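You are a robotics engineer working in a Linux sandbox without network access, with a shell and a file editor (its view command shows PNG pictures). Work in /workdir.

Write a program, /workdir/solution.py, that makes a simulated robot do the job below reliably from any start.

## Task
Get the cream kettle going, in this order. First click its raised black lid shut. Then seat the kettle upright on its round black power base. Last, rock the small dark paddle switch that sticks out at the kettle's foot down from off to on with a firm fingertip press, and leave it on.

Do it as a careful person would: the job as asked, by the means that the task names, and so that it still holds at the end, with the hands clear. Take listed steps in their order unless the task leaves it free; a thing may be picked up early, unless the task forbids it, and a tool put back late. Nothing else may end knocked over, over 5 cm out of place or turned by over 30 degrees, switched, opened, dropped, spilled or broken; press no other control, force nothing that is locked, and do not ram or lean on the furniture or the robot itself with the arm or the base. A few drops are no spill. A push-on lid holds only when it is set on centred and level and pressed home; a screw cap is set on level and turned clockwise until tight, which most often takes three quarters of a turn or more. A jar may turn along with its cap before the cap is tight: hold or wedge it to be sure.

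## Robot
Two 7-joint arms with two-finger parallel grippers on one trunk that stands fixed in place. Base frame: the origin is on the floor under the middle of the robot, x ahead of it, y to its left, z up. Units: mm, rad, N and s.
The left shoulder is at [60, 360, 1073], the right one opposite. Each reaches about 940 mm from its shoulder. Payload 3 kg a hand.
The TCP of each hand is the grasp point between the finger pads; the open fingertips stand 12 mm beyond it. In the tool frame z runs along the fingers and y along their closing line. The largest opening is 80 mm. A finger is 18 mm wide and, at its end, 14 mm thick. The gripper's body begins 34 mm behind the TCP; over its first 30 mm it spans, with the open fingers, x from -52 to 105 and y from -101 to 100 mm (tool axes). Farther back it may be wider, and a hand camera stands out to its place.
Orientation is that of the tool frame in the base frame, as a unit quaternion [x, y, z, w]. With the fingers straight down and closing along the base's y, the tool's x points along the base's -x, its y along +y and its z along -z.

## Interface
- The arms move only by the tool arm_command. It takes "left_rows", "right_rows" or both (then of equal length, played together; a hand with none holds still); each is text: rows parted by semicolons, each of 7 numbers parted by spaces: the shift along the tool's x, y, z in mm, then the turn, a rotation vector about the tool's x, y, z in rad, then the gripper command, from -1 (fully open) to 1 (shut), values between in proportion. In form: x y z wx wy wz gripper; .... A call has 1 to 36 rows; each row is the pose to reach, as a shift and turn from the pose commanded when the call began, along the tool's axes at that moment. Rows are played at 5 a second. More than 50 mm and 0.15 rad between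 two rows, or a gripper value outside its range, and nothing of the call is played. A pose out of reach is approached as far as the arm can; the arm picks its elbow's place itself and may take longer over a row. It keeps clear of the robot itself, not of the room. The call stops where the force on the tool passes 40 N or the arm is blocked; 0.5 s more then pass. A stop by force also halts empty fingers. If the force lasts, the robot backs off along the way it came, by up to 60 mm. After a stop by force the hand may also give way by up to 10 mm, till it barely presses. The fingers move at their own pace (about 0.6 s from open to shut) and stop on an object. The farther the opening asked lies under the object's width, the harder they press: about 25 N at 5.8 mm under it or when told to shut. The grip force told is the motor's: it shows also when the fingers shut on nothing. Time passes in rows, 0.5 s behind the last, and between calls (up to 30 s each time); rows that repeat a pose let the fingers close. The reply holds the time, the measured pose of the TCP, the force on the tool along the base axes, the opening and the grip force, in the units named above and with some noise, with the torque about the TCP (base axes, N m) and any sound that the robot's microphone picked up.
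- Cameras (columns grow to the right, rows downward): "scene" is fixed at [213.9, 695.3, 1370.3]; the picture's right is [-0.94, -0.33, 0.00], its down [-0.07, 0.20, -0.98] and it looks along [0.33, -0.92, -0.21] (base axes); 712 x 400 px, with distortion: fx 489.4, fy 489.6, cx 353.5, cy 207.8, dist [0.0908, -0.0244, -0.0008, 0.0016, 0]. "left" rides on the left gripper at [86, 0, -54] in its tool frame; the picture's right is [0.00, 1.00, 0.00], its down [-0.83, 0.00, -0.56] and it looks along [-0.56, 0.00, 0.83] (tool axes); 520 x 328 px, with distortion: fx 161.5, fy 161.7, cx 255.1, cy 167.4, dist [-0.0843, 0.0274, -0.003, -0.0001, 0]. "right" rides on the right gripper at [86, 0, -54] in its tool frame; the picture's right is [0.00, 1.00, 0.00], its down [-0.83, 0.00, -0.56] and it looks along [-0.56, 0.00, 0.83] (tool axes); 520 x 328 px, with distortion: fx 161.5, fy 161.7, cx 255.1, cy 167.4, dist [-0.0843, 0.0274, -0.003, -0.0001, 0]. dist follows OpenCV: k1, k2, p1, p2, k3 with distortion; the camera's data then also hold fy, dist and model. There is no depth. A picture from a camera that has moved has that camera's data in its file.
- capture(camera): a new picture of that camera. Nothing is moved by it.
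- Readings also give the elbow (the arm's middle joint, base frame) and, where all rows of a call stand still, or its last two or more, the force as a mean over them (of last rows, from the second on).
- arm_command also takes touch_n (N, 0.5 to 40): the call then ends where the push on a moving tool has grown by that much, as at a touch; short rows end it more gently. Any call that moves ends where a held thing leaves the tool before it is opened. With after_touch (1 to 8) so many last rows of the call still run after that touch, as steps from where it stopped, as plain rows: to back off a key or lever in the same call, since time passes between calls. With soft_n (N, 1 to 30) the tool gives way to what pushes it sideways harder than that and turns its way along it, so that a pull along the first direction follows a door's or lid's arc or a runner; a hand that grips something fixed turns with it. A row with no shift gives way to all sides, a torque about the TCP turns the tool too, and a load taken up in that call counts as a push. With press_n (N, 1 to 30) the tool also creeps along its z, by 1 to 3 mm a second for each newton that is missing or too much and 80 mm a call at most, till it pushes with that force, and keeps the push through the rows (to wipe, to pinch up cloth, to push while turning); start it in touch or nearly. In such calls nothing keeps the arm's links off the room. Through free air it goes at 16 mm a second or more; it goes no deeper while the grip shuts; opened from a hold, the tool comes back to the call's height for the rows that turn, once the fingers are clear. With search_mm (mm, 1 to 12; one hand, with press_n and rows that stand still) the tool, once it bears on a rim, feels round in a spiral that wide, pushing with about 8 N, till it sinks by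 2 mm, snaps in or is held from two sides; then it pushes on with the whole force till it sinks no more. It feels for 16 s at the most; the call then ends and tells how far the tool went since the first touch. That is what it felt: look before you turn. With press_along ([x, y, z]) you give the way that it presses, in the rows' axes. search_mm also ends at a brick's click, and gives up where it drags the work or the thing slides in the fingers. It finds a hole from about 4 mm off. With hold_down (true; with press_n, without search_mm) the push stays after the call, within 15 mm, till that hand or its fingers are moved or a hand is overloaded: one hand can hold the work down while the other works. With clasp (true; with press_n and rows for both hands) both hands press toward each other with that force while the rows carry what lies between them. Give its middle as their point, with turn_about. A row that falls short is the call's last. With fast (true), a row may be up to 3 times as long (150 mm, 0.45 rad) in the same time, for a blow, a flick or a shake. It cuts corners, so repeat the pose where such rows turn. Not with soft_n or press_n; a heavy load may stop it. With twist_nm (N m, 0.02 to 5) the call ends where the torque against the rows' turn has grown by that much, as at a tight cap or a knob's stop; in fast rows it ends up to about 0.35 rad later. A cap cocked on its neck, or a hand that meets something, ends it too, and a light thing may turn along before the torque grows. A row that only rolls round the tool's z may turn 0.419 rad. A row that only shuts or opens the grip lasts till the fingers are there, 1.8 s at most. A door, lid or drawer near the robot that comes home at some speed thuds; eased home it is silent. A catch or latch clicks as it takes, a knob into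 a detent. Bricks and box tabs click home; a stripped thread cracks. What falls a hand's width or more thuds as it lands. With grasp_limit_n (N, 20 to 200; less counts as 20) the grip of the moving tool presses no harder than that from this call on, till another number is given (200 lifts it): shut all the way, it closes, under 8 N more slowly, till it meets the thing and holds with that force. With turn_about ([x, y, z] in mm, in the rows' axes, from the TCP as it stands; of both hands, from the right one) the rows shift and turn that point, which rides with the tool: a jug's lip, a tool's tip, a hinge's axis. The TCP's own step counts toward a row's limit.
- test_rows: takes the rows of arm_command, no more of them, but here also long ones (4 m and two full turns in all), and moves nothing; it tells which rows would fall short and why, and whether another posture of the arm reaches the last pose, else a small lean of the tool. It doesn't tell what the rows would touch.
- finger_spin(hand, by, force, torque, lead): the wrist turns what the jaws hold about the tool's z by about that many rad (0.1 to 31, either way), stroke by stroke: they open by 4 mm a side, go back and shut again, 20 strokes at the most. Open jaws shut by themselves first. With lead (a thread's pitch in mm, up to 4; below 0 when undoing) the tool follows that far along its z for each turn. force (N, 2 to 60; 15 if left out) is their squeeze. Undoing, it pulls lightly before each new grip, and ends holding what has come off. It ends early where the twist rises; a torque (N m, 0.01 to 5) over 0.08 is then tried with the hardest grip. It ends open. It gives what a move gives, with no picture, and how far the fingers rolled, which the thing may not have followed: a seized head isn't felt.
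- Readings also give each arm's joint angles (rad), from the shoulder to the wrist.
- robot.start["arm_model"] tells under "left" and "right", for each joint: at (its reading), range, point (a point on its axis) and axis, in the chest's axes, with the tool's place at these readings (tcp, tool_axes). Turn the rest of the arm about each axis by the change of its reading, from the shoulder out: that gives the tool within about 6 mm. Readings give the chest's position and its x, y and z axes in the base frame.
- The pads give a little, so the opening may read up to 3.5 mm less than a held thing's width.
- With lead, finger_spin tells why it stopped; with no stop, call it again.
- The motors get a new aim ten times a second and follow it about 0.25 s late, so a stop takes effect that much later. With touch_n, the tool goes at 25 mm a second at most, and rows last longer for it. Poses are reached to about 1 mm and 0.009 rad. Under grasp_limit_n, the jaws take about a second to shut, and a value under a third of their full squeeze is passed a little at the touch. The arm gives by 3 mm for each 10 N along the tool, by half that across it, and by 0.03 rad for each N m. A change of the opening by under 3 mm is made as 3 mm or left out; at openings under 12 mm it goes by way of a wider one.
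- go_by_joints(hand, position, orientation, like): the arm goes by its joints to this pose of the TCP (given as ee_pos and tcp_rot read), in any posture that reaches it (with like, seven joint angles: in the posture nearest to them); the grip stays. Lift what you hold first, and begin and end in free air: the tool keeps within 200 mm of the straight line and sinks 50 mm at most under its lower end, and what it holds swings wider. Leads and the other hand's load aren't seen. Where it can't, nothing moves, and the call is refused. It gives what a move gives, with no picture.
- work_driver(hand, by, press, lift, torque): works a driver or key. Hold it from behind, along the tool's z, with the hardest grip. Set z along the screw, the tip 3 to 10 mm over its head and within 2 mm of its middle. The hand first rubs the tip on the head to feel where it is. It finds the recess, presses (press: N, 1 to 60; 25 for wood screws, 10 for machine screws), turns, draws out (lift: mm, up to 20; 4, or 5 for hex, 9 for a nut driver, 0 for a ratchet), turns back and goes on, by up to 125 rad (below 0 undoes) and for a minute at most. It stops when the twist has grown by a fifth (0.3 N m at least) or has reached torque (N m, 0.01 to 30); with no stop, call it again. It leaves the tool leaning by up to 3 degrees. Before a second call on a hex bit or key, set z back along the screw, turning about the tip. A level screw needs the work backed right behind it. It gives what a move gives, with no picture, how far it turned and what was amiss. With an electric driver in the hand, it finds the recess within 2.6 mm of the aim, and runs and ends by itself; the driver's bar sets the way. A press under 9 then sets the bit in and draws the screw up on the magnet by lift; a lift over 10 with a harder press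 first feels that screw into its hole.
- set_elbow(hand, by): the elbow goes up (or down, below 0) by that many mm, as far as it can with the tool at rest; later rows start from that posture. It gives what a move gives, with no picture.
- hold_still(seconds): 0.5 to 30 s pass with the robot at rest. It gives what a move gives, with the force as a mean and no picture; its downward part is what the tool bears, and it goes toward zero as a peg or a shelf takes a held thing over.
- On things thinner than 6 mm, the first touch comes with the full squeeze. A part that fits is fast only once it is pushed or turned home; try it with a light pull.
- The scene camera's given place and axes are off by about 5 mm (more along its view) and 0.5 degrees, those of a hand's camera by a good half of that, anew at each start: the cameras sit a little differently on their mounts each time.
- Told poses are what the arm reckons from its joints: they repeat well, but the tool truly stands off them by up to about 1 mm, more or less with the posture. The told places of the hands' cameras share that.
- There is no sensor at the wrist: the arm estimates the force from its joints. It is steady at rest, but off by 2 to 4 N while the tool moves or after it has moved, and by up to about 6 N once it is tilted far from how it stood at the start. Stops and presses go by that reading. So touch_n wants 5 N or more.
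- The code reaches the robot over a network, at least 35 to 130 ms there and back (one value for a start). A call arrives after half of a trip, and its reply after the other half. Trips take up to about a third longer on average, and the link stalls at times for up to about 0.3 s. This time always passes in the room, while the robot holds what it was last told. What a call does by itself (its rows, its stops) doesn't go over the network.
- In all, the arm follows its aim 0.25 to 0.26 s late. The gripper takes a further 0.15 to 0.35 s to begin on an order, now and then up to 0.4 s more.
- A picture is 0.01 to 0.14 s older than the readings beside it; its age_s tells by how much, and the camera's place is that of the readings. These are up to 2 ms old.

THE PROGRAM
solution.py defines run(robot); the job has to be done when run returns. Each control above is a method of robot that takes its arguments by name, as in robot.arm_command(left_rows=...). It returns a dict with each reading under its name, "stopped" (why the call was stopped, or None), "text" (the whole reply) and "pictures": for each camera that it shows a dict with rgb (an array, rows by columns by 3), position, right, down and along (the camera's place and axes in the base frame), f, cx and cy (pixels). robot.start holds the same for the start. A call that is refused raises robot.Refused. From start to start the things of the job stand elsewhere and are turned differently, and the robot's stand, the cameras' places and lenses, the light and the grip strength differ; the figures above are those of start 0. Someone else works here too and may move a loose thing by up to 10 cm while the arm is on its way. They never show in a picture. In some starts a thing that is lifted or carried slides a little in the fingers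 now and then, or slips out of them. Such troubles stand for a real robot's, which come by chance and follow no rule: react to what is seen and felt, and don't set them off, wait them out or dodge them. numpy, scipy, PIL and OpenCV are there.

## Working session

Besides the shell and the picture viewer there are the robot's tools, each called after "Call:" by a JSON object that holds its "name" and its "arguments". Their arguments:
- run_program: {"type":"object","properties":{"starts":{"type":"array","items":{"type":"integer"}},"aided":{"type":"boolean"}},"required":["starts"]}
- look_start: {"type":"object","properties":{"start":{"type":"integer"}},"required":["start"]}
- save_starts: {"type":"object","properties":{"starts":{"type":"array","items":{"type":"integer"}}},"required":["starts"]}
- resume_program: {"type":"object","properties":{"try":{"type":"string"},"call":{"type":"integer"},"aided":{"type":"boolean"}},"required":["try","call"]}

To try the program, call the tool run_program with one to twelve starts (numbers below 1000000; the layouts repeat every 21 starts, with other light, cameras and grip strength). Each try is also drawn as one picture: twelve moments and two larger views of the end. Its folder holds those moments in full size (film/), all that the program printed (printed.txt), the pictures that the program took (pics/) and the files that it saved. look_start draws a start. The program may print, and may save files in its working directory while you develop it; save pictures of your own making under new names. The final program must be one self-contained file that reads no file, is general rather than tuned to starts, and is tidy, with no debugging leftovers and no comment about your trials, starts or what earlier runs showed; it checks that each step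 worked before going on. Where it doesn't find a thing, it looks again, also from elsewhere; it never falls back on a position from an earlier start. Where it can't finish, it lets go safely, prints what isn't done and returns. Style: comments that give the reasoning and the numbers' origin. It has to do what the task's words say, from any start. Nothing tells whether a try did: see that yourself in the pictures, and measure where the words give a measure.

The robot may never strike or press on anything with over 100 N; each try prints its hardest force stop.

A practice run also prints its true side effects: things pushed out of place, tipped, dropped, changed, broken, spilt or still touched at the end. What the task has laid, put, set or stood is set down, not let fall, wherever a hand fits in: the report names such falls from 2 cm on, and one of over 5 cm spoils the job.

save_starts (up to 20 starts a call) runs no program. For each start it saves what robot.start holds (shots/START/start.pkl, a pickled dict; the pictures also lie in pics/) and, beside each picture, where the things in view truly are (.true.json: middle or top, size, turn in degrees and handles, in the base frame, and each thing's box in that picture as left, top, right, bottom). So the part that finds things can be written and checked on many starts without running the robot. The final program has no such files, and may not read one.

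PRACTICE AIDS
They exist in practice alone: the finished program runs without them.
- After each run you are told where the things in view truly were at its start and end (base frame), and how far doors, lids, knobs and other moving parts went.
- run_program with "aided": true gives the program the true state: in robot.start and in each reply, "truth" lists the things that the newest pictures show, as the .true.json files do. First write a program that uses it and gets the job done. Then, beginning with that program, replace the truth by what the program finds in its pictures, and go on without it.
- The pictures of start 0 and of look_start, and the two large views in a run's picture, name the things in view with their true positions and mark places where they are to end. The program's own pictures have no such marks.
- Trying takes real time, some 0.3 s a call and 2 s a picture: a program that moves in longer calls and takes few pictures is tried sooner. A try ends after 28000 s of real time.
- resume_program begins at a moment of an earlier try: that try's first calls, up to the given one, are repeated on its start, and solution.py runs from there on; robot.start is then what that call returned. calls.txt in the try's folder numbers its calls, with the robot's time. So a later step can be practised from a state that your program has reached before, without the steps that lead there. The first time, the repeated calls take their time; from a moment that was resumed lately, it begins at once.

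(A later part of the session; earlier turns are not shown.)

```bash
cd /workdir; cat src/c_see.py
```

```text
# ---------------------------------------------------------------- seeing

# The filter's state.  For each camera: its mount's shift (3) and turn (3), and how many
# pixels its edges bleed.  For the kettle: its foot's place, its tilt about x and y, its heading.
CAMERA = {"left": slice(0, 7), "right": slice(7, 14), "scene": slice(14, 21)}
KETTLE, BASE = slice(21, 27), slice(27, 29)
HAND_CAMERA_ERROR = [2, 2, 3.5, 0.005, 0.005, 0.005, 0.3]   # as the robot's data give them
SCENE_CAMERA_ERROR = [4, 4, 8, 0.009, 0.009, 0.009, 0.3]
POSTURE_ERROR = [0.3, 0.3, 0.3, 0.0006, 0.0006, 0.0006, 0.05]   # new with each posture
ON_WORKTOP = [10, 10, 0.2, 0.001, 0.001, 0.15]      # roughly found, but surely standing flat
ANYHOW = [6, 6, 6, 0.05, 0.05, 0.08]                # hanging, or maybe standing on an edge
LIGHT, DARK, MIXED = range(3)


class View:
    """A picture with its camera, its colour maps, and a mask of what is in the way."""

    def __init__(self, camera, picture, arms, state):
        self.camera, self.picture = camera, picture
        self.eye = np.array(picture["position"], float)
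        self.axes = np.array([picture["right"], picture["down"], picture["along"]], float)
        self.mount = state[CAMERA[camera]]
        rgb = np.asarray(picture["rgb"], np.float32)
        self.grey = cv2.GaussianBlur(rgb.mean(2), (0, 0), 0.6)
        self.hidden = np.zeros(self.grey.shape, np.uint8)
        for arm in arms:
            self.hide_arm(arm)
        self.colours = self.colour_maps(cv2.GaussianBlur(rgb, (0, 0), 1.0) + 4)

    def local(self, points):
        """Points of the base frame in the axes of the camera as it truly sits."""
        told = (points - self.eye) @ self.axes.T
        return told + self.mount[:3] + np.cross(self.mount[3:6], told)

    def pixels(self, local):
        """OpenCV's lens model; the radius is capped just beyond the picture's corners."""
        picture = self.picture
        k1, k2, p1, p2, k3 = picture["dist"]
        x, y = (local[..., axis] / np.maximum(local[..., 2], 5) for axis in (0, 1))
        r2 = np.minimum(x * x + y * y, 2 if self.camera == "scene" else 5)
        gain = 1 + r2 * (k1 + r2 * (k2 + r2 * k3))
        u = x * gain + 2 * p1 * x * y + p2 * (r2 + 2 * x * x)
        v = y * gain + 2 * p2 * x * y + p1 * (r2 + 2 * y * y)
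        return np.stack([picture["cx"] + picture["f"] * u, picture["cy"] + picture["fy"] * v], -1)

    def index(self, pixels):
        """The pixels as an array index, and which of them are in the picture and in plain view."""
        height, width = self.grey.shape
        column, row = np.moveaxis(np.rint(np.clip(pixels, 0, [width - 1, height - 1])).astype(int), -1, 0)
        inside = (column > 3) & (column < width - 4) & (row > 3) & (row < height - 4)
        return (row, column), inside & (self.hidden[row, column] == 0)

    def hide(self, points):
        """Masks the hull of these points, with 3 pixels to spare."""
        local = self.local(points)
        if local[:, 2].min() > 20:
            hull = cv2.convexHull(np.clip(self.pixels(local), -2000, 2000).astype(np.int32))
            cv2.fillConvexPoly(self.hidden, hull, 1)
            cv2.polylines(self.hidden, [hull], True, 1, 7)

    def without(self, posts):
        """A copy of the view in which these upright posts are masked too."""
        view = copy.copy(self)
        view.hidden = self.hidden.copy()
        for x, y, radius, bottom, top in posts:
            view.hide(np.r_[ring(radius, bottom, count=16), ring(radius, top, count=16)] + [x, y, 0])
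        return view

    def hide_arm(self, arm):
        for side in (1, -1):
            inner = side * (arm.gap / 2 - 2)
            finger = np.r_[lattice((-11, 11), (inner, inner + side * 18), [13]),
                           lattice((-13, 13), (inner, inner + side * 30), [-36])]
            self.hide(arm.position + finger @ arm.rotation.T)
        if arm.hand == self.camera:
            # The gripper's body fills the lowest seventh of its own camera's picture.
            self.hidden[int(0.845 * len(self.hidden)):] = 1
            return
        centres, radii = arm.balls(arm.joints[None])
        for centre, radius in zip(centres[0], radii):
            self.hide(centre + np.r_[ring(radius, 0, count=12), ring(0.6 * radius, -0.9 * radius, count=8),
                                     ring(0.6 * radius, 0.9 * radius, count=8)] @ self.axes)

    def colour_maps(self, rgb):
        """How much each pixel is of each colour, 0 to 1, whatever the light and the camera's cast.

        White is the worktop: the bright and least yellow of what lies in the arms' reach.
        """
        reach = lattice(np.arange(400, 1000, 10), np.arange(-400, 800, 10), [TOP])
        at, seen = self.index(self.pixels(self.local(reach)))
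        samples = rgb[at][seen] if seen.sum() > 50 else rgb.reshape(-1, 3)
        samples = samples[samples.mean(1) > 0.6 * np.percentile(samples.mean(1), 90)]
        blueness = samples[:, 2] / samples[:, 0]
        rgb = rgb / np.median(samples[blueness >= np.percentile(blueness, 85)], axis=0)
        bright = rgb.mean(2)
        red, green, blue = np.moveaxis(rgb / bright[..., None], 2, 0)
        warm = red - blue
        return {"dark": ramp(bright, 0.5, 0.3) * ramp(np.ptp(rgb, axis=2), 0.2, 0.1),
                "cream": ramp(warm, 0.06, 0.14) * ramp(warm, 0.6, 0.45) * ramp(bright, 0.3, 0.45),
                "white": ramp(np.abs(warm), 0.21, 0.13) * ramp(bright, 0.35, 0.48),
                "blue": ramp(-warm, 0.07, 0.22) * ramp(bright, 0.12, 0.25),
                "red": ramp(red - 2 * green + blue, 0.35, 0.7)}

    def edges(self, pixels, normals, reach):
        """How far along each normal the picture steps from dark to light, and how clearly (0 to 1)."""
        steps = np.arange(-reach - 1.5, reach + 1.51, 0.5)
        line = pixels[:, None] + steps[:, None] * normals[:, None]
        grey = map_coordinates(self.grey, [line[..., 1], line[..., 0]], order=1, mode="nearest")
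        rise, steps = grey[:, 4:] - grey[:, :-4], steps[2:-2]
        # Near steps that start from black count most: shadows and glints start from grey.
        best = (rise * np.exp(-0.5 * (steps / reach) ** 2) / (grey[:, :-4] + 40)).argmax(1)
        rows = np.arange(len(pixels))
        for _ in range(3):
            best = np.clip(best, 1, len(steps) - 2)
            before, peak, after = (rise[rows, best + k] for k in (-1, 0, 1))
            here, best = best, best + (after > peak) - (before > peak)
        bend = np.minimum(before - 2 * peak + after, -1e-6)
        offset = steps[here] + 0.25 * np.clip((before - after) / bend, -1, 1)
        return offset, ramp(peak / (grey[rows, here] + 25), 0.12, 0.42) * (peak >= np.maximum(before, after))


# A template is a list of patches (colour, points, normals, cosines).  A colour with a minus
# must be absent.  A point counts if, seen from above, its normal's cosine to the camera lies
# between the cosines.

def spots(colour, *points):
    points = np.concatenate(points).astype(float)
    return colour, points, np.zeros_like(points), (-1, 1)


def wall(colour, *circles, cosines=(0, 1)):
    """Circles (radius, z) about the thing's axis, where they face the camera."""
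    points = np.concatenate([ring(radius, z, count=24) for radius, z in circles])
    return colour, points, points * [1, 1, 0] / np.hypot(*points[:, :2].T)[:, None], cosines


def flanks(colour, *circles):
    """Circles a little wider than the thing, where they show beside it."""
    return wall(colour, *circles, cosines=(-0.2, 0.2))


def front(colour, points):
    """Points on the thing's side toward -x, where it faces the camera."""
    return colour, points, np.tile([-1.0, 0, 0], (len(points), 1)), (0, 1)


def handle_line(y):
    return np.c_[HANDLE[1:-1, 0], np.full(len(HANDLE) - 2, y), HANDLE[1:-1, 1]]


# For each thing: the patches that look alike from all sides, and those that tell its heading
# (the handles, the paddle, and the dark plate round the blender's dial).
LOOKS = {
    "kettle": ([wall("cream", (76, 35), (73, 75), (69, 120), (64, 165)),
                spots("dark", ring(35, 200, count=8), [(0, 0, 200)])],
               [spots("dark", handle_line(0), [112 * level(PADDLE_BEARING) + 22 * UP]),
                spots("-dark", handle_line(26), handle_line(-26), ring(125, 0, count=12))]),
    "base": ([spots("dark", ring(78, 18, count=24), ring(45, 16, count=12), [(0, 0, 16)]),
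              spots("white", ring(112, 10, count=32))], []),
    "mug": ([wall("blue", (32, 18), (33, 40), (33, 68)), wall("-blue", (46, 0)),
             flanks("-blue", (47, 20), (47, 45), (47, 70))],
            [spots("blue", lattice([-66], [0], range(30, 66, 7)), lattice((-52, -59), [0], (23, 73)))]),
    "blender": ([wall("red", (70, 18), (62, 70), (64, 105), (62, 128)), wall("dark", (46, 156), (46, 168)),
                 wall("-red", (80, 0)), flanks("-red", (80, 15), (81, 55), (83, 90), (77, 120), (68, 138))],
                [front("dark", ring(27, -82, 85, count=16)[:, ::-1]),
                 spots("dark", lattice([0], [-108], range(235, 331, 12)))])}
# The worktop's right front corner, x to the wall: white along its front edge, 30 mm thick,
# no more white under that edge or past its end, and the fridge's cream side beyond that.
CORNER_LOOKS = [spots("white", lattice([8], range(15, 700, 30), [-10])),
                spots("-white", lattice([-12], range(15, 700, 30), [-45])),
                spots("white", lattice(range(10, 300, 40), (15, 40), [0])),
                spots("-white", lattice(range(10, 300, 40), (-15, -40, -80, -140), [0])),
                spots("cream", lattice(range(0, 400, 50), [-120], range(0, 300, 50)))]
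# Upright posts (x, y, radius, bottom, top) that cover a thing, its body first, its handle toward -x.
POSTS = {"kettle": [(0, 0, 79, 0, 45), (0, 0, 75, 0, 100), (0, 0, 70, 0, 205), (KNOB_X, 0, 12, 0, KNOB_TOP),
                    (-80, 0, 13, 25, 192), (-102, 0, 13, 25, 192), (-124, 0, 13, 35, 180)],
         "open lid": [(-60, y, 30, 195, 318) for y in (-30, 0, 30)],
         "mug": [(0, 0, 39, 0, 89), (-58, 0, 16, 0, 80)],
         # The dial's knob turns at the least brush, so it gets 15 mm more room than it takes.
         "blender": [(0, 0, 86, 0, 110), (0, 0, 74, 0, 385), (0, -100, 20, 205, 355), (-94, 0, 30, 55, 115)],
         "fridge handle": [(-120, -160, 12, -300, 220)]}


def posts_of(thing, foot, heading):
    """The thing's posts in the base frame."""
    return [(*(foot + turn(heading * UP) @ [x, y, 0])[:2], radius, foot[2] + bottom, foot[2] + top)
            for x, y, radius, bottom, top in POSTS[thing]]


def likeness(views, template, places):
    """How well the template fits at each place (x, y, heading): up to 1 for each view."""
    spin = turn(np.outer(places[:, 2], UP)).transpose(0, 2, 1)
    origin = np.c_[places[:, :2], np.full(len(places), TOP)][:, None]
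    scores = np.ones((len(views), len(places)))
    for colour, points, normals, (least, most) in template:
        points, normals = origin + points @ spin, normals @ spin
        for view, score in zip(views, scores):
            at, seen = view.index(view.pixels(view.local(points)))
            sight = (view.eye - points)[..., :2]
            cosine = (sight * normals[..., :2]).sum(-1) / (np.linalg.norm(sight, axis=-1) + 1)
            seen &= (least <= cosine) & (cosine <= most)
            value = view.colours[colour.lstrip("-")][at]
            absent = colour.startswith("-")
            value = 1 - value if absent else value
            # Two more points of low worth make a patch that is out of sight prove little.
            score *= ((value * seen).sum(1) + 2 * (0.2 if absent else 0.05)) / (seen.sum(1) + 2)
    return scores.sum(0)


def search(views, template, places):
    """The best of the places, refined to 2 mm and 1 degree where they vary, and its likeness."""
    near = np.arange(-2, 3)
    steps = np.unique(lattice(2 * near, 2 * near, near * DEG) * (np.ptp(places, axis=0) > 0), axis=0)
    for scale in (4, 2, 1, 0):
        scores = likeness(views, template, places)
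        best = places[scores.argmax()]
        places = best + scale * steps
    return best, scores.max()


NEAR_ARMS = lattice(range(300, 1150, 22), range(-450, 950, 22), [0])
HEADINGS = np.arange(-180, 180, 10) * DEG


def swung(points, pivot, angle):
    """The points turned about the y axis through the pivot, x down."""
    return (points - pivot) @ turn([0, angle, 0]).T + pivot


def kettle_parts(lid, paddle):
    """The kettle as convex parts: (name, corners, shade, plane between it and the body).

    A part hides the body if the camera is on the outer side of its plane (point, normal).
    """
    above = [0, 0, 194], UP
    parts = [("foot", np.r_[ring(77.8, 0.5), ring(77.8, 15.9)], DARK, ([0, 0, 15.9], -UP)),
             ("body", np.r_[ring(78.7, 15.9), ring(71, 100), ring(62, 194)], LIGHT, (UP, 0 * UP))]
    circle, slope = ring(HANDLE_RADIUS, 0, count=20), np.gradient(HANDLE, axis=0)
    cuts = [[x, 0, z] + circle @ turn([0, np.arctan2(dx, dz), 0]).T for (x, z), (dx, dz) in zip(HANDLE, slope)]
    parts += [("handle", np.r_[a, b], DARK, ([-62, 0, 180], [-1, 0, 0.08])) for a, b in zip(cuts, cuts[1:])]
    spin = turn(PADDLE_BEARING * UP)
    for span, width in (((77, 97), 5.1), ((97, 126.2), 12.5)):
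        plate = swung(lattice(span, (-width, width), (19.5, 23)), PADDLE_PIVOT, paddle)
        parts.append(("paddle", plate @ spin.T, DARK, (spin @ [76, 0, 22], spin @ [1, 0, 0.08])))
    # Steel and the water gauge have no sure shade: they only mask what lies next to them.
    spin = turn(64 * DEG * UP)
    gauge = np.r_[lattice([77], (-13, 13), [28]), lattice([66], (-13, 13), [150])]
    spout = np.r_[lattice([40], (-38, 38), [196]), lattice([78], (-8, 8), [198]), lattice([60], (-8, 8), [170])]
    parts += [("gauge", gauge @ spin.T, MIXED, (spin @ [76, 0, 22], spin @ [1, 0, 0.08])),
              ("spout", spout, MIXED, ([61, 0, 170], [1, 0, 1])),
              ("mouth", np.r_[ring(62, 195), lattice([-68], (-16, 16), (192, 203))], MIXED, above)]
    disc = np.concatenate([ring(r, z, -1.6) for r, z in ((58.6, 197), (58.6, 200.6), (41, 204.3), (18, 207.2))])
    disc[:, 0] = np.minimum(disc[:, 0], 40.3)
    stem = np.r_[ring(5.4, 208, KNOB_X, 12), ring(5.4, 217, KNOB_X, 12)]
    knob = np.concatenate([ring(r, z, KNOB_X, 20) for r, z in ((9, 216), (11.3, 218.5), (11.3, 223), (8, KNOB_TOP))])
    return parts + [("lid", swung(points, HINGE, -lid), DARK, above) for points in (disc, stem, knob)]


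BASE_PARTS = [("base", np.r_[ring(89, 0), ring(90, BASE_HEIGHT)], DARK, (UP, 0 * UP))]


def outline(view, things):
    """Points of the things' outlines where dark meets light in this view.

    things are (parts, rotation, place), those behind first.  Gives for each point its
    part's name, its place in the base frame, its pixel, and the normal toward the light.
    """
    painted, shades, rims = np.zeros(view.grey.shape, np.int32), [LIGHT], []
    for parts, rotation, place in things:
        eye = (view.eye - place) @ rotation
        for name, corners, shade, _ in sorted(parts, key=lambda p: np.sign((eye - p[3][0]) @ p[3][1])):
            corners = corners @ rotation.T + place
            corners = corners[view.local(corners)[:, 2] > 15]
            if len(corners) < 3:
                continue
            local = view.local(corners)
            hull = cv2.convexHull((100 * local[:, :2] / local[:, 2:]).astype(np.float32), returnPoints=False)
            loop = corners[np.r_[hull[:, 0], hull[0]]]
            sides = np.linalg.norm(np.diff(view.pixels(view.local(loop)), axis=0), axis=1)
            run = np.r_[0, np.cumsum(np.minimum(sides, 400))]
            if run[-1] < 6:
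                continue
            points = np.stack([np.interp(np.arange(0, run[-1]), run, axis) for axis in loop.T], 1)
            pixels = view.pixels(view.local(points))
            shades.append(shade)
            cv2.fillPoly(painted, [(16 * np.clip(pixels, -2000, 2000)).astype(np.int32)], len(shades) - 1, shift=4)
            outward = np.gradient(pixels, axis=0)[:, ::-1] * [1, -1]
            outward /= np.linalg.norm(outward, axis=1)[:, None] + 1e-9
            if shade != MIXED:
                rims.append((name, len(shades) - 1, points[1::3], pixels[1::3], outward[1::3]))
    shades, found = np.array(shades), [([], np.zeros((0, 3)), np.zeros((0, 2)), np.zeros((0, 2)))]
    for name, part, points, pixels, outward in rims:
        deep, inner, outer, far = (painted[view.index(pixels + k * outward)[0]] for k in (-1.5, -0.8, 1.5, 2.5))
        shade = shades[part]
        keep = (view.index(pixels)[1] & (inner == part) & (outer < part) & (shades[deep] == shade)
                & (shades[outer] == 1 - shade) & (shades[far] == 1 - shade))
        found.append(([name] * keep.sum(), points[keep], pixels[keep], outward[keep] * (1 if shade == DARK else -1)))
    return [np.concatenate(column) for column in zip(*found)]


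class World:
    """What is known of the room: the filter's state and spread, and the things to keep off."""

    def __init__(self):
        self.state = np.zeros(BASE.stop)
        self.spread = np.diag(np.r_[HAND_CAMERA_ERROR, HAND_CAMERA_ERROR, SCENE_CAMERA_ERROR,
                                    ON_WORKTOP, ON_WORKTOP[:2]] ** 2.0)
        self.lid, self.paddle = LID_OPEN, 0.0
        self.lost = {"kettle", "base"}
        self.corner, self.others = None, {}
        self.sightings = {"mug": [], "blender": []}

    @property
    def posts(self):
        return [post for posts in self.others.values() for post in posts]

    @property
    def kettle_posts(self):
        names = ["kettle", "open lid"] if self.lid else ["kettle"]
        return [post for name in names for post in posts_of(name, self.foot, self.heading)]

    @property
    def foot(self):
        return self.state[KETTLE][:3].copy()

    @property
    def heading(self):
        return self.state[KETTLE][5]

    @property
    def tilt(self):
        return np.hypot(*self.state[KETTLE][3:5])

    @property
    def base(self):
        return np.r_[self.state[BASE], TOP]

    def place(self, thing, value, error):
        """Forgets where the thing was, and takes it to be here, give or take the error."""
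        self.state[thing] = value
        self.spread[thing], self.spread[:, thing] = 0, 0
        self.spread[thing, thing] = np.diag(np.square(error))

    def things(self, state):
        x, y, z, tilt_x, tilt_y, heading = state[KETTLE]
        return [(BASE_PARTS, np.eye(3), np.r_[state[BASE], TOP]),
                (kettle_parts(self.lid, self.paddle), turn([tilt_x, tilt_y, 0]) @ turn(heading * UP),
                 np.array([x, y, z]))]

    def compare(self, views, state, reach):
        """Sets the outlines for this state against the pictures' edges.

        Gives each outline point's part, the edge's offset from it in pixels, the edge's
        clearness, and how the point's pixel moves toward the edge with the state.
        """
        things, rows = self.things(state), []
        for view in views:
            view.mount = state[CAMERA[view.camera]]
            names, points, pixels, normals = outline(view, things)
            offset, clear = view.edges(pixels, normals, reach)
            local = view.local(points)
            pull = np.stack([((view.pixels(local + 0.01 * axis) - pixels) * normals).sum(1) / 0.01
                             for axis in np.eye(3)], 1)
            slopes = np.zeros((len(points), len(state)))
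            slopes[:, CAMERA[view.camera]] = np.c_[pull, np.cross(local, pull), np.ones(len(points))]
            pull, on_base = pull @ view.axes, (names == "base")[:, None]
            slopes[:, KETTLE] = np.c_[pull, np.cross(points - state[KETTLE][:3], pull)] * ~on_base
            slopes[:, BASE] = pull[:, :2] * on_base
            rows.append((names, offset - view.mount[6], clear, slopes))
        return [np.concatenate(column) for column in zip(*rows)]

    def fit(self, views):
        """Fits the state to the views, allowing that either thing was nudged.

        Gives the new state and spread, and for the kettle and the base how many
        outline points are in view and what share of them lie on an edge.
        """
        nudges = [np.zeros(len(self.state)), np.zeros(len(self.state))]
        nudges[0][KETTLE], nudges[1][BASE] = ON_WORKTOP, ON_WORKTOP[:2]
        prior = self.spread + np.diag(np.r_[POSTURE_ERROR, POSTURE_ERROR, np.zeros(15)] ** 2)

        def solve(*allowed):
            trust = np.linalg.inv(prior + np.diag(sum(allowed, np.zeros(len(state))) ** 2))
            spread = np.linalg.inv(trust + slopes.T @ (slopes * weight[:, None]))
            step = spread @ (slopes.T @ (weight * offset) + trust @ (self.state - state))
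            change = state + step - self.state
            return state + step, spread, change @ trust @ change + weight @ (offset - slopes @ step) ** 2

        state = self.state.copy()
        for reach in (11, 9, 7, 5, 4, 3, 2, 2):
            names, offset, clear, slopes = self.compare(views, state, reach)
            # Edges are good to 0.2 pixels, but neighbours err alike: each counts as good to half the reach.
            weight = clear * (2 / reach) ** 2 / (1 + (4 * offset / reach) ** 2)
            loose, _, loose_cost = solve(*nudges)
            if reach > 2:
                state = loose
        # A thing has moved if holding it in place costs more than 3.5 standard deviations.
        moved = [nudge for nudge, other in zip(nudges, nudges[::-1]) if solve(other)[2] - loose_cost > 12]
        on_edge = (np.abs(offset - slopes @ (loose - state)) < 0.8) & (clear > 0.3)
        # Under 25 points in view say nothing, for or against.
        shares = {thing: on_edge[chosen].mean() if chosen.sum() >= 25 else None
                  for thing, chosen in (("kettle", names != "base"), ("base", names == "base"))}
        # Under the kettle the base's rim lies in deep shadow, and the base can't be moved alone.
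        if np.hypot(*(self.foot - self.base)[:2]) < 60 and "base" not in self.lost:
            shares["base"] = None
        self.dbg = ((names != "base").sum(), (names == "base").sum(), len(moved))  #DEV
        return (*solve(*moved)[:2], shares)

    def seek(self, views, thing):
        """Searches all the worktop for the kettle or the base, and puts it at the best place."""
        if thing == "base":
            place, _ = search([view.without(self.kettle_posts) for view in views], LOOKS["base"][0], NEAR_ARMS)
            self.place(BASE, place[:2], ON_WORKTOP[:2])
            return
        round_part, telltale = LOOKS["kettle"]
        place, _ = search(views, round_part, NEAR_ARMS)
        place, _ = search(views, round_part + telltale, place + lattice((-14, 0, 14), (-14, 0, 14), HEADINGS))
        on_base = "base" not in self.lost and np.hypot(*(place[:2] - self.base[:2])) < 160
        self.place(KETTLE, [*place[:2], TOP + SEAT * on_base, 0, 0, place[2]], ANYHOW if on_base else ON_WORKTOP)

    def update(self, views):
        """Takes in new views; what isn't where it was is sought anew.

        Of an outline in its true place some 90 % lies on edges, elsewhere under 35 %.
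        """
        views = [view.without(self.posts) for view in views]
        state, spread, shares = self.fit(views)
        doubted = [thing for thing, share in shares.items()
                   if thing in self.lost or (share is not None and share < 0.6)]
        if doubted:
            trial = copy.copy(self)
            trial.state, trial.spread = self.state.copy(), self.spread.copy()
            for thing in doubted:
                trial.seek(views, thing)
            found = trial.fit(views)
            if self.lost or sum((found[2][thing] or 0) - shares[thing] for thing in doubted) > 0.1:
                state, spread, shares = found
            self.lost = {thing for thing in doubted if (shares[thing] or 0) < 0.5}
        print('      see', [v.camera for v in views], {k: v and round(float(v), 2) for k, v in shares.items()}, [int(v) for v in self.dbg], doubted)  #DEV
        if self.lost:
            raise Trouble("the %s can't be seen" % " and the ".join(sorted(self.lost)))
        self.state, self.spread = state, spread

    def note_others(self, views):
        """Finds the mug and the blender, and at first the worktop's corner, for the fridge beside it."""
        views = [view.without(self.kettle_posts) for view in views]
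        for view in views:
            view.mount = self.state[CAMERA[view.camera]]
        for thing, sightings in self.sightings.items():
            round_part, telltale = LOOKS[thing]
            place, score = search(views, round_part, NEAR_ARMS)
            # A thing in plain view scores 0.3 to 0.7 for each view, a bare or hidden place under 0.05.
            if score < 0.2:
                continue
            # Earlier views still count, unless the thing is gone from its old place.
            if sightings:
                old = np.r_[self.others[thing][0][:2], 0]
                if likeness(views, round_part, old[None])[0] > score / 3:
                    place = old
                else:
                    sightings.clear()
            sightings += views
            place, _ = search(sightings, round_part, place + lattice((-9, 0, 9), (-9, 0, 9), [0]))
            foot = np.r_[place[:2], TOP]
            # The mug's blue body must not be taken for its blue handle.
            body = posts_of(thing, foot, 0)[:1] if thing == "mug" else []
            place, _ = search([view.without(body) for view in sightings], telltale, place + lattice([0], [0], HEADINGS))
            self.others[thing] = posts_of(thing, foot, place[2])
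            print('      other', thing, place[:2], round(score, 2), round(place[2] / DEG), len(sightings))  #DEV
        if self.corner is None:
            # The corner is sought before and to the right of the kettle, which stands on the worktop.
            places = lattice(range(-400, -50, 25), range(-600, -70, 25), np.arange(-60, 61, 7.5) * DEG)
            places[:, :2] = (turn(np.outer(places[:, 2], UP))[:, :2, :2] @ places[:, :2, None])[..., 0] + self.foot[:2]
            self.corner, _ = search(views, CORNER_LOOKS, places)
            self.others["fridge handle"] = posts_of("fridge handle", np.r_[self.corner[:2], TOP], self.corner[2])
            print('      corner', self.corner)  #DEV

    def lid_agreement(self, views, angle):
        """The share of the lid's outline that lies on edges if it stands at this angle."""
        supposed = copy.copy(self)
        supposed.lid = angle
        names, offset, clear, _ = supposed.compare([view.without(self.posts) for view in views], self.state, 2)
        on_edge = ((np.abs(offset) < 1) & (clear > 0.3))[names == "lid"]
        print('      agree lid', round(angle / DEG), on_edge.sum(), len(on_edge))  #DEV
        return on_edge.sum() / (len(on_edge) + 3)

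    def lamp_is_lit(self, views):
        """Whether a view shows the lamp in the paddle, which shines while the switch is on.

        Lit, it is 100 to 200 grey levels brighter than the black plate round it.
        """
        _, rotation, foot = self.things(self.state)[1]
        shine = []
        for view in views:
            view.mount = self.state[CAMERA[view.camera]]
            rings = np.r_[ring(1, 23, LAMP, 4), ring(2.5, 23, LAMP, 8), ring(8.5, 23, LAMP, 16)]
            rings = swung(rings, PADDLE_PIVOT, PADDLE_ON) @ (rotation @ turn(PADDLE_BEARING * UP)).T + foot
            at, seen = view.index(view.pixels(view.local(rings)))
            lamp, plate = np.split(view.grey[at], [12])
            shine.append((lamp.max() - np.percentile(plate, 85)) * seen[:12].all())
        print('      lamp', np.round(shine))  #DEV
        return max(shine) > 60
```

```bash
cd /workdir; cat src/d_plan.py
```

```text
# ---------------------------------------------------------------- planning

ROW_SHIFT, ROW_TURN = 40.0, 0.13    # a little under the 50 mm and 0.15 rad that a row may have
# Pinched, the kettle swings in the fingers.  So they shut behind the handle's
# bar, in the gap between it and the body, and the kettle hangs in that cage.
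CAGE = np.array([-104.0, 0.0, 140.0])
# Lifted by 45 mm it slides 10 mm in the cage: its foot then clears the base's
# rim by 13 mm, and is low enough to land upright if it slips out.
LIFT = 45.0
STAND_OFF = 90.0                    # from here the camera sees the foot past the gripper
TRAVEL = TOP + 330                  # at this height the hand passes over the shut kettle
# Balls that cover the carried kettle, in its own axes: body and paddle.
KETTLE_BALLS = np.array([(0, 0, 50, 84), (0, 0, 150, 80), (*112 * level(PADDLE_BEARING)[:2], 22, 18)])


def pose_at(point, heading, pitch, roll):
    return np.r_[point, heading, pitch, roll]


def between(first, last, shift=ROW_SHIFT):
    """Evenly spaced poses, a row apart, from after first up to last."""
    change = last - first
    rows = max(np.linalg.norm(change[..., :3], axis=-1).max() / shift,
               np.abs(change[..., 3:]).sum(-1).max() / ROW_TURN, 1)
    return np.linspace(first, last, int(np.ceil(rows)) + 1)[1:]


def parked(arm, roll):
    """High up before the arm's own shoulder, out of the other's way, fingers down."""
    return pose_at([250, 330 * arm.side, 1400], 0, 90 * DEG, roll)


def lid_way(arm, foot, heading):
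    """The poses that lead behind the open lid, and those that take it over and down.

    The fingertips follow the knob's arc, 77 mm along the lid and 40 mm out of it.
    """
    ahead, pitch = level(heading), 40 * DEG
    along = np.cos(pitch) * ahead - np.sin(pitch) * UP

    def at_knob(angle, out):
        x, _, z = HINGE + turn([0, -angle, 0]) @ [77, 0, out]
        return pose_at(foot + x * ahead + z * UP - 8 * along, heading, pitch, arm.camera_up)

    approach = [pose_at(foot - 220 * ahead + 380 * UP, heading, 70 * DEG, arm.camera_up),
                pose_at(foot - 190 * ahead + 300 * UP, heading, pitch, arm.camera_up),
                at_knob(LID_OPEN, 70)]
    arc = [at_knob(angle * DEG, 40) for angle in (82, 70, 55, 40, 25, 10)] + [at_knob(0, 52)]
    return approach, arc


def survey_pose(arm, foot, heading, base):
    """Over the kettle, part of the way to the base, where the camera sees down on both."""
    point = foot + 0.3 * (base - foot) - 60 * level(heading)
    return pose_at([*point[:2], TOP + 305], heading, 25 * DEG, arm.camera_up)


def cage_pose(arm, foot, heading, back=0.0, up=0.0):
    point = foot + (CAGE[0] - back) * level(heading) + (CAGE[2] + up) * UP
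    return pose_at(point, heading, 0, arm.camera_up)


def handle_way(arm, foot, heading):
    """From above down to behind the handle."""
    above = cage_pose(arm, foot, heading, STAND_OFF, 150)
    above[4] = 20 * DEG
    return [above, cage_pose(arm, foot, heading, STAND_OFF)]


def carry_way(arm, foot, heading, base, swerve, final):
    """Up, then over the base with the final heading, by a point swerve mm left of halfway."""
    foot = np.r_[foot[:2], TOP]
    aside = np.cross(UP, base - foot) / max(np.linalg.norm(base - foot), 200)
    return [cage_pose(arm, foot, heading, up=LIFT),
            cage_pose(arm, (foot + base) / 2 + swerve * aside, (heading + final) / 2, up=LIFT),
            cage_pose(arm, base, final, up=LIFT)]


def switch_ways(foot, heading, options):
    """For each (slant, pitch, roll, finger): poses high up, 25 mm over the paddle, on it, pressed.

    slant is the fingers' heading off the kettle's radius.  finger is 0 for both fingers,
    shut, and 1 or -1 for one finger of the open hand.  A fingertip is 18 by 14 mm and ends
    12 mm beyond the TCP.  Its lowest point is aimed at the paddle's top, 115 mm from the
    kettle's axis: the paddle reaches from 97 to 126 mm, and its end goes down by 10 mm.
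    """
    slant, pitch, roll, finger = options.T
    facing = heading + PADDLE_BEARING - np.pi + slant
    on = np.c_[np.zeros((len(options), 3)), facing, pitch, roll]
    axes = tool_axes(on)
    low = -np.clip(axes[:, 2, :2] / 0.4, -1, 1)
    tip = np.c_[9 * low[:, 0], np.where(finger, 7, 14) * low[:, 1] + 47 * finger, np.full(len(on), 12)]
    on[:, :3] = foot + 115 * level(heading + PADDLE_BEARING) + 24 * UP - (axes @ tip[..., None])[..., 0]
    high = on.copy()
    high[:, :3] = np.c_[on[:, 0] - 70 * np.cos(facing), on[:, 1] - 70 * np.sin(facing), np.full(len(on), TRAVEL)]
    rise = np.r_[UP, 0, 0, 0]
    return np.stack([high, on + 25 * rise, on, on - 10 * rise], 1)


def post_gaps(centres, radii, posts):
    """How far the nearest ball stays from the nearest post, for each posture."""
    x, y, radius, bottom, top = np.reshape(posts, (-1, 5)).T
    out = np.hypot(centres[..., :1] - x, centres[..., 1:2] - y) - radius
    over = np.maximum(centres[..., 2:] - top, bottom - centres[..., 2:])
    return (corner_gap(out, over) - radii[:, None]).min((1, 2), initial=np.inf)


def corner_gap(a, b):
    """The distance from the quadrant where a and b are both negative; below 0 within it."""
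    return np.hypot(np.maximum(a, 0), np.maximum(b, 0)) + np.minimum(np.maximum(a, b), 0)


def hand_margins(poses, openings, world, kettle):
    """The room round hands at these poses: to the worktop, the kettle and the other things."""
    local = np.tile(np.r_[HAND_BALLS, FINGER_BALLS], (len(poses), 1, 1))
    local[:, len(HAND_BALLS):, 1] += np.outer(openings / 2, np.sign(FINGER_BALLS[:, 1]))
    centres = poses[:, None, :3] + local[..., :3] @ tool_axes(poses).transpose(0, 2, 1)
    return ball_margins(centres, local[0, :, 3], world, kettle)


def ball_margins(centres, radii, world, kettle):
    """The worktop and the kettle are known to 2 mm, the rest to 10: 20 and 50 mm are ample."""
    ahead, left = ((centres - np.r_[world.corner[:2], 0]) @ level(world.corner[2] + a) for a in (0, np.pi / 2))
    # The fridge's side is 120 mm past the worktop's end, and its door stands out by 70 mm.
    fridge = (corner_gap(-ahead - 70, left + 120) - radii).min(1)
    return np.c_[(centres[..., 2] - TOP - radii).min(1) / 20, post_gaps(centres, radii, kettle) / 20,
                 post_gaps(centres, radii, world.posts) / 50, fridge / 50]


def cost_of(margins):
    """Under 100 where no margin is below 0, and the lower the more room there is."""
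    short = np.clip(1 - margins, 0, 3)
    return (short ** 2).sum(1) + 100 * (short > 1).any(1)


class Rehearsal:
    """Plays many ways at once on an arm's model and keeps each way's tightest margins.

    A margin is 1 where there is ample room and 0 where there is none.
    """

    def __init__(self, arm, world, count):
        self.arm, self.world = arm, world
        self.joints = np.tile(arm.joints, (count, 1))
        self.poses = np.tile(arm.pose, (count, 1))
        self.margins = np.ones((count, 7))

    def play(self, ways, kettle=(), loaded=False):
        ways = np.array(ways, float)
        ways = np.broadcast_to(ways, (len(self.poses), *ways.shape[-2:]))
        for goal in ways.transpose(1, 0, 2):
            for poses in between(self.poses, goal):
                for _ in range(3):
                    self.joints, miss = self.arm.follow(self.joints, poses)
                self.margins = np.minimum(self.margins, self.measure(poses, miss, kettle, loaded))
            self.poses = goal
        return self

    def measure(self, poses, miss, kettle, loaded):
        arm = self.arm
        room = ball_margins(*arm.balls(self.joints), self.world, kettle)
        if loaded:
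            # In the level hand the kettle's x is the tool's z, its y the tool's -y, its z the tool's x.
            local = (KETTLE_BALLS[:, :3] - CAGE)[:, ::-1] * [1, -1, 1]
            load = poses[:, None, :3] + local @ tool_axes(poses).transpose(0, 2, 1)
            room[:, 2] = np.minimum(room[:, 2], post_gaps(load, KETTLE_BALLS[:, 3], self.world.posts) / 50)
        limits = np.minimum(self.joints - arm.low, arm.high - self.joints).min(1)
        # With its fourth joint at 0.47 rad the arm is stretched straight.
        return np.c_[room, limits / 0.2, (self.joints[:, 3] - 0.47) / 0.5, 1 - miss / 5]


def plan_lid(arms, world):
    """The cost and the arm of the best way to the lid."""
    plans = []
    for arm in arms:
        approach, arc = lid_way(arm, world.foot, world.heading)
        plans.append((cost_of(Rehearsal(arm, world, 1).play(approach + arc).margins)[0], arm))
    return min(plans, key=lambda plan: plan[0] + 0.1 * (plan[1].side < 0))


def plan_press(arms, world, foot, heading, failed=()):
    """The cost, the arm and the (slant, pitch, roll, finger) of the best way to the switch.

    Between the mug and the blender the hand may fit only rolled, or open and with one finger.
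    So some thousand holds are tried for the hand alone, and the 100 best with the arm.
    """
    kettle, plans = posts_of("kettle", foot, heading), []
    for arm in arms:
        options = lattice(np.arange(-60, 81, 15) * DEG, np.arange(20, 81, 7.5) * DEG,
                          arm.side * np.arange(-75, 260, 15) * DEG, (0, -1, 1))
        ways = switch_ways(foot, heading, options)
        slant, pitch, roll, finger = options.T
        hand = np.minimum(*(hand_margins(ways[:, k], 80 * np.abs(finger), world, kettle) for k in (1, 3)))
        # Where there is room, both fingertips press, squarely; a hold that failed is shunned.
        liking = 0.1 * np.abs(finger) + 0.04 * (slant ** 2 + np.sin(roll) ** 2 + (pitch - 50 * DEG) ** 2)
        for option in failed:
            liking += np.abs(tool_axes(np.c_[options[:, :3], options[:, :3]])
                             - tool_axes(np.r_[option[:3], option[:3]])).max((1, 2)) < 0.4
        # The last joint's axis crosses the wrist 207 mm behind the TCP, at most 800 mm from the shoulder.
        wrist = ways[:, 2, :3] - 207 * tool_axes(ways[:, 2])[:, :, 2]
        reach = (800 - np.linalg.norm(wrist - arm.points[1], axis=1)) / 60
        best = np.argsort(cost_of(np.c_[hand, reach]) + liking)[:100]
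        margins = Rehearsal(arm, world, len(best)).play(ways[best], kettle).margins
        for poses in np.r_[between(ways[best, 0], ways[best, 1], 20), between(ways[best, 1], ways[best, 3], 20)]:
            margins[:, :4] = np.minimum(margins[:, :4], hand_margins(poses, 80 * np.abs(finger[best]), world, kettle))
        swing = np.abs(ways[best, 0, 3:] - arm.pose[3:]).sum(1)
        costs = cost_of(margins) + liking[best] + 0.05 * np.minimum(swing, 1) + 0.1 * (arm.side < 0)
        plans.append((costs.min(), arm, options[best[costs.argmin()]]))
        if costs.min() < 0.15:
            break
    return min(plans, key=lambda plan: plan[0])


def plan_carry(arms, world):
    """The cost, the arm, the swerve and the final heading of the best way to seat the kettle.

    The base takes the kettle at any heading, so it is turned to where the switch is best reached.
    """
    foot, heading, base, carries = world.foot, world.heading, world.base, []
    seat = base + SEAT * UP
    options = lattice((0, -50, -100, 60), heading + np.arange(-30, 46, 7.5) * DEG)
    for arm in arms:
        rehearsal = Rehearsal(arm, world, len(options))
        rehearsal.play(handle_way(arm, foot, heading) + [cage_pose(arm, foot, heading)])
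        rehearsal.play([carry_way(arm, foot, heading, base, *option) for option in options], loaded=True)
        rehearsal.play([[cage_pose(arm, seat, final)] + handle_way(arm, seat, final)[::-1] for _, final in options])
        liking = 0.2 * (options[:, 1] - heading) ** 2 + np.abs(options[:, 0]) / 5000 + 0.1 * (arm.side < 0)
        carries += [(cost, arm, *option) for cost, option in zip(cost_of(rehearsal.margins) + liking, options)]
    carries.sort(key=lambda carry: carry[0])
    best, tried = (np.inf, *carries[0][1:]), set()
    for cost, arm, swerve, final in carries:
        if cost < min(best[0] - 0.05, 100) and final not in tried:
            tried.add(final)
            total = cost + plan_press(arms, world, seat, final)[0]
            if total < best[0]:
                best = total, arm, swerve, final
    return best
```

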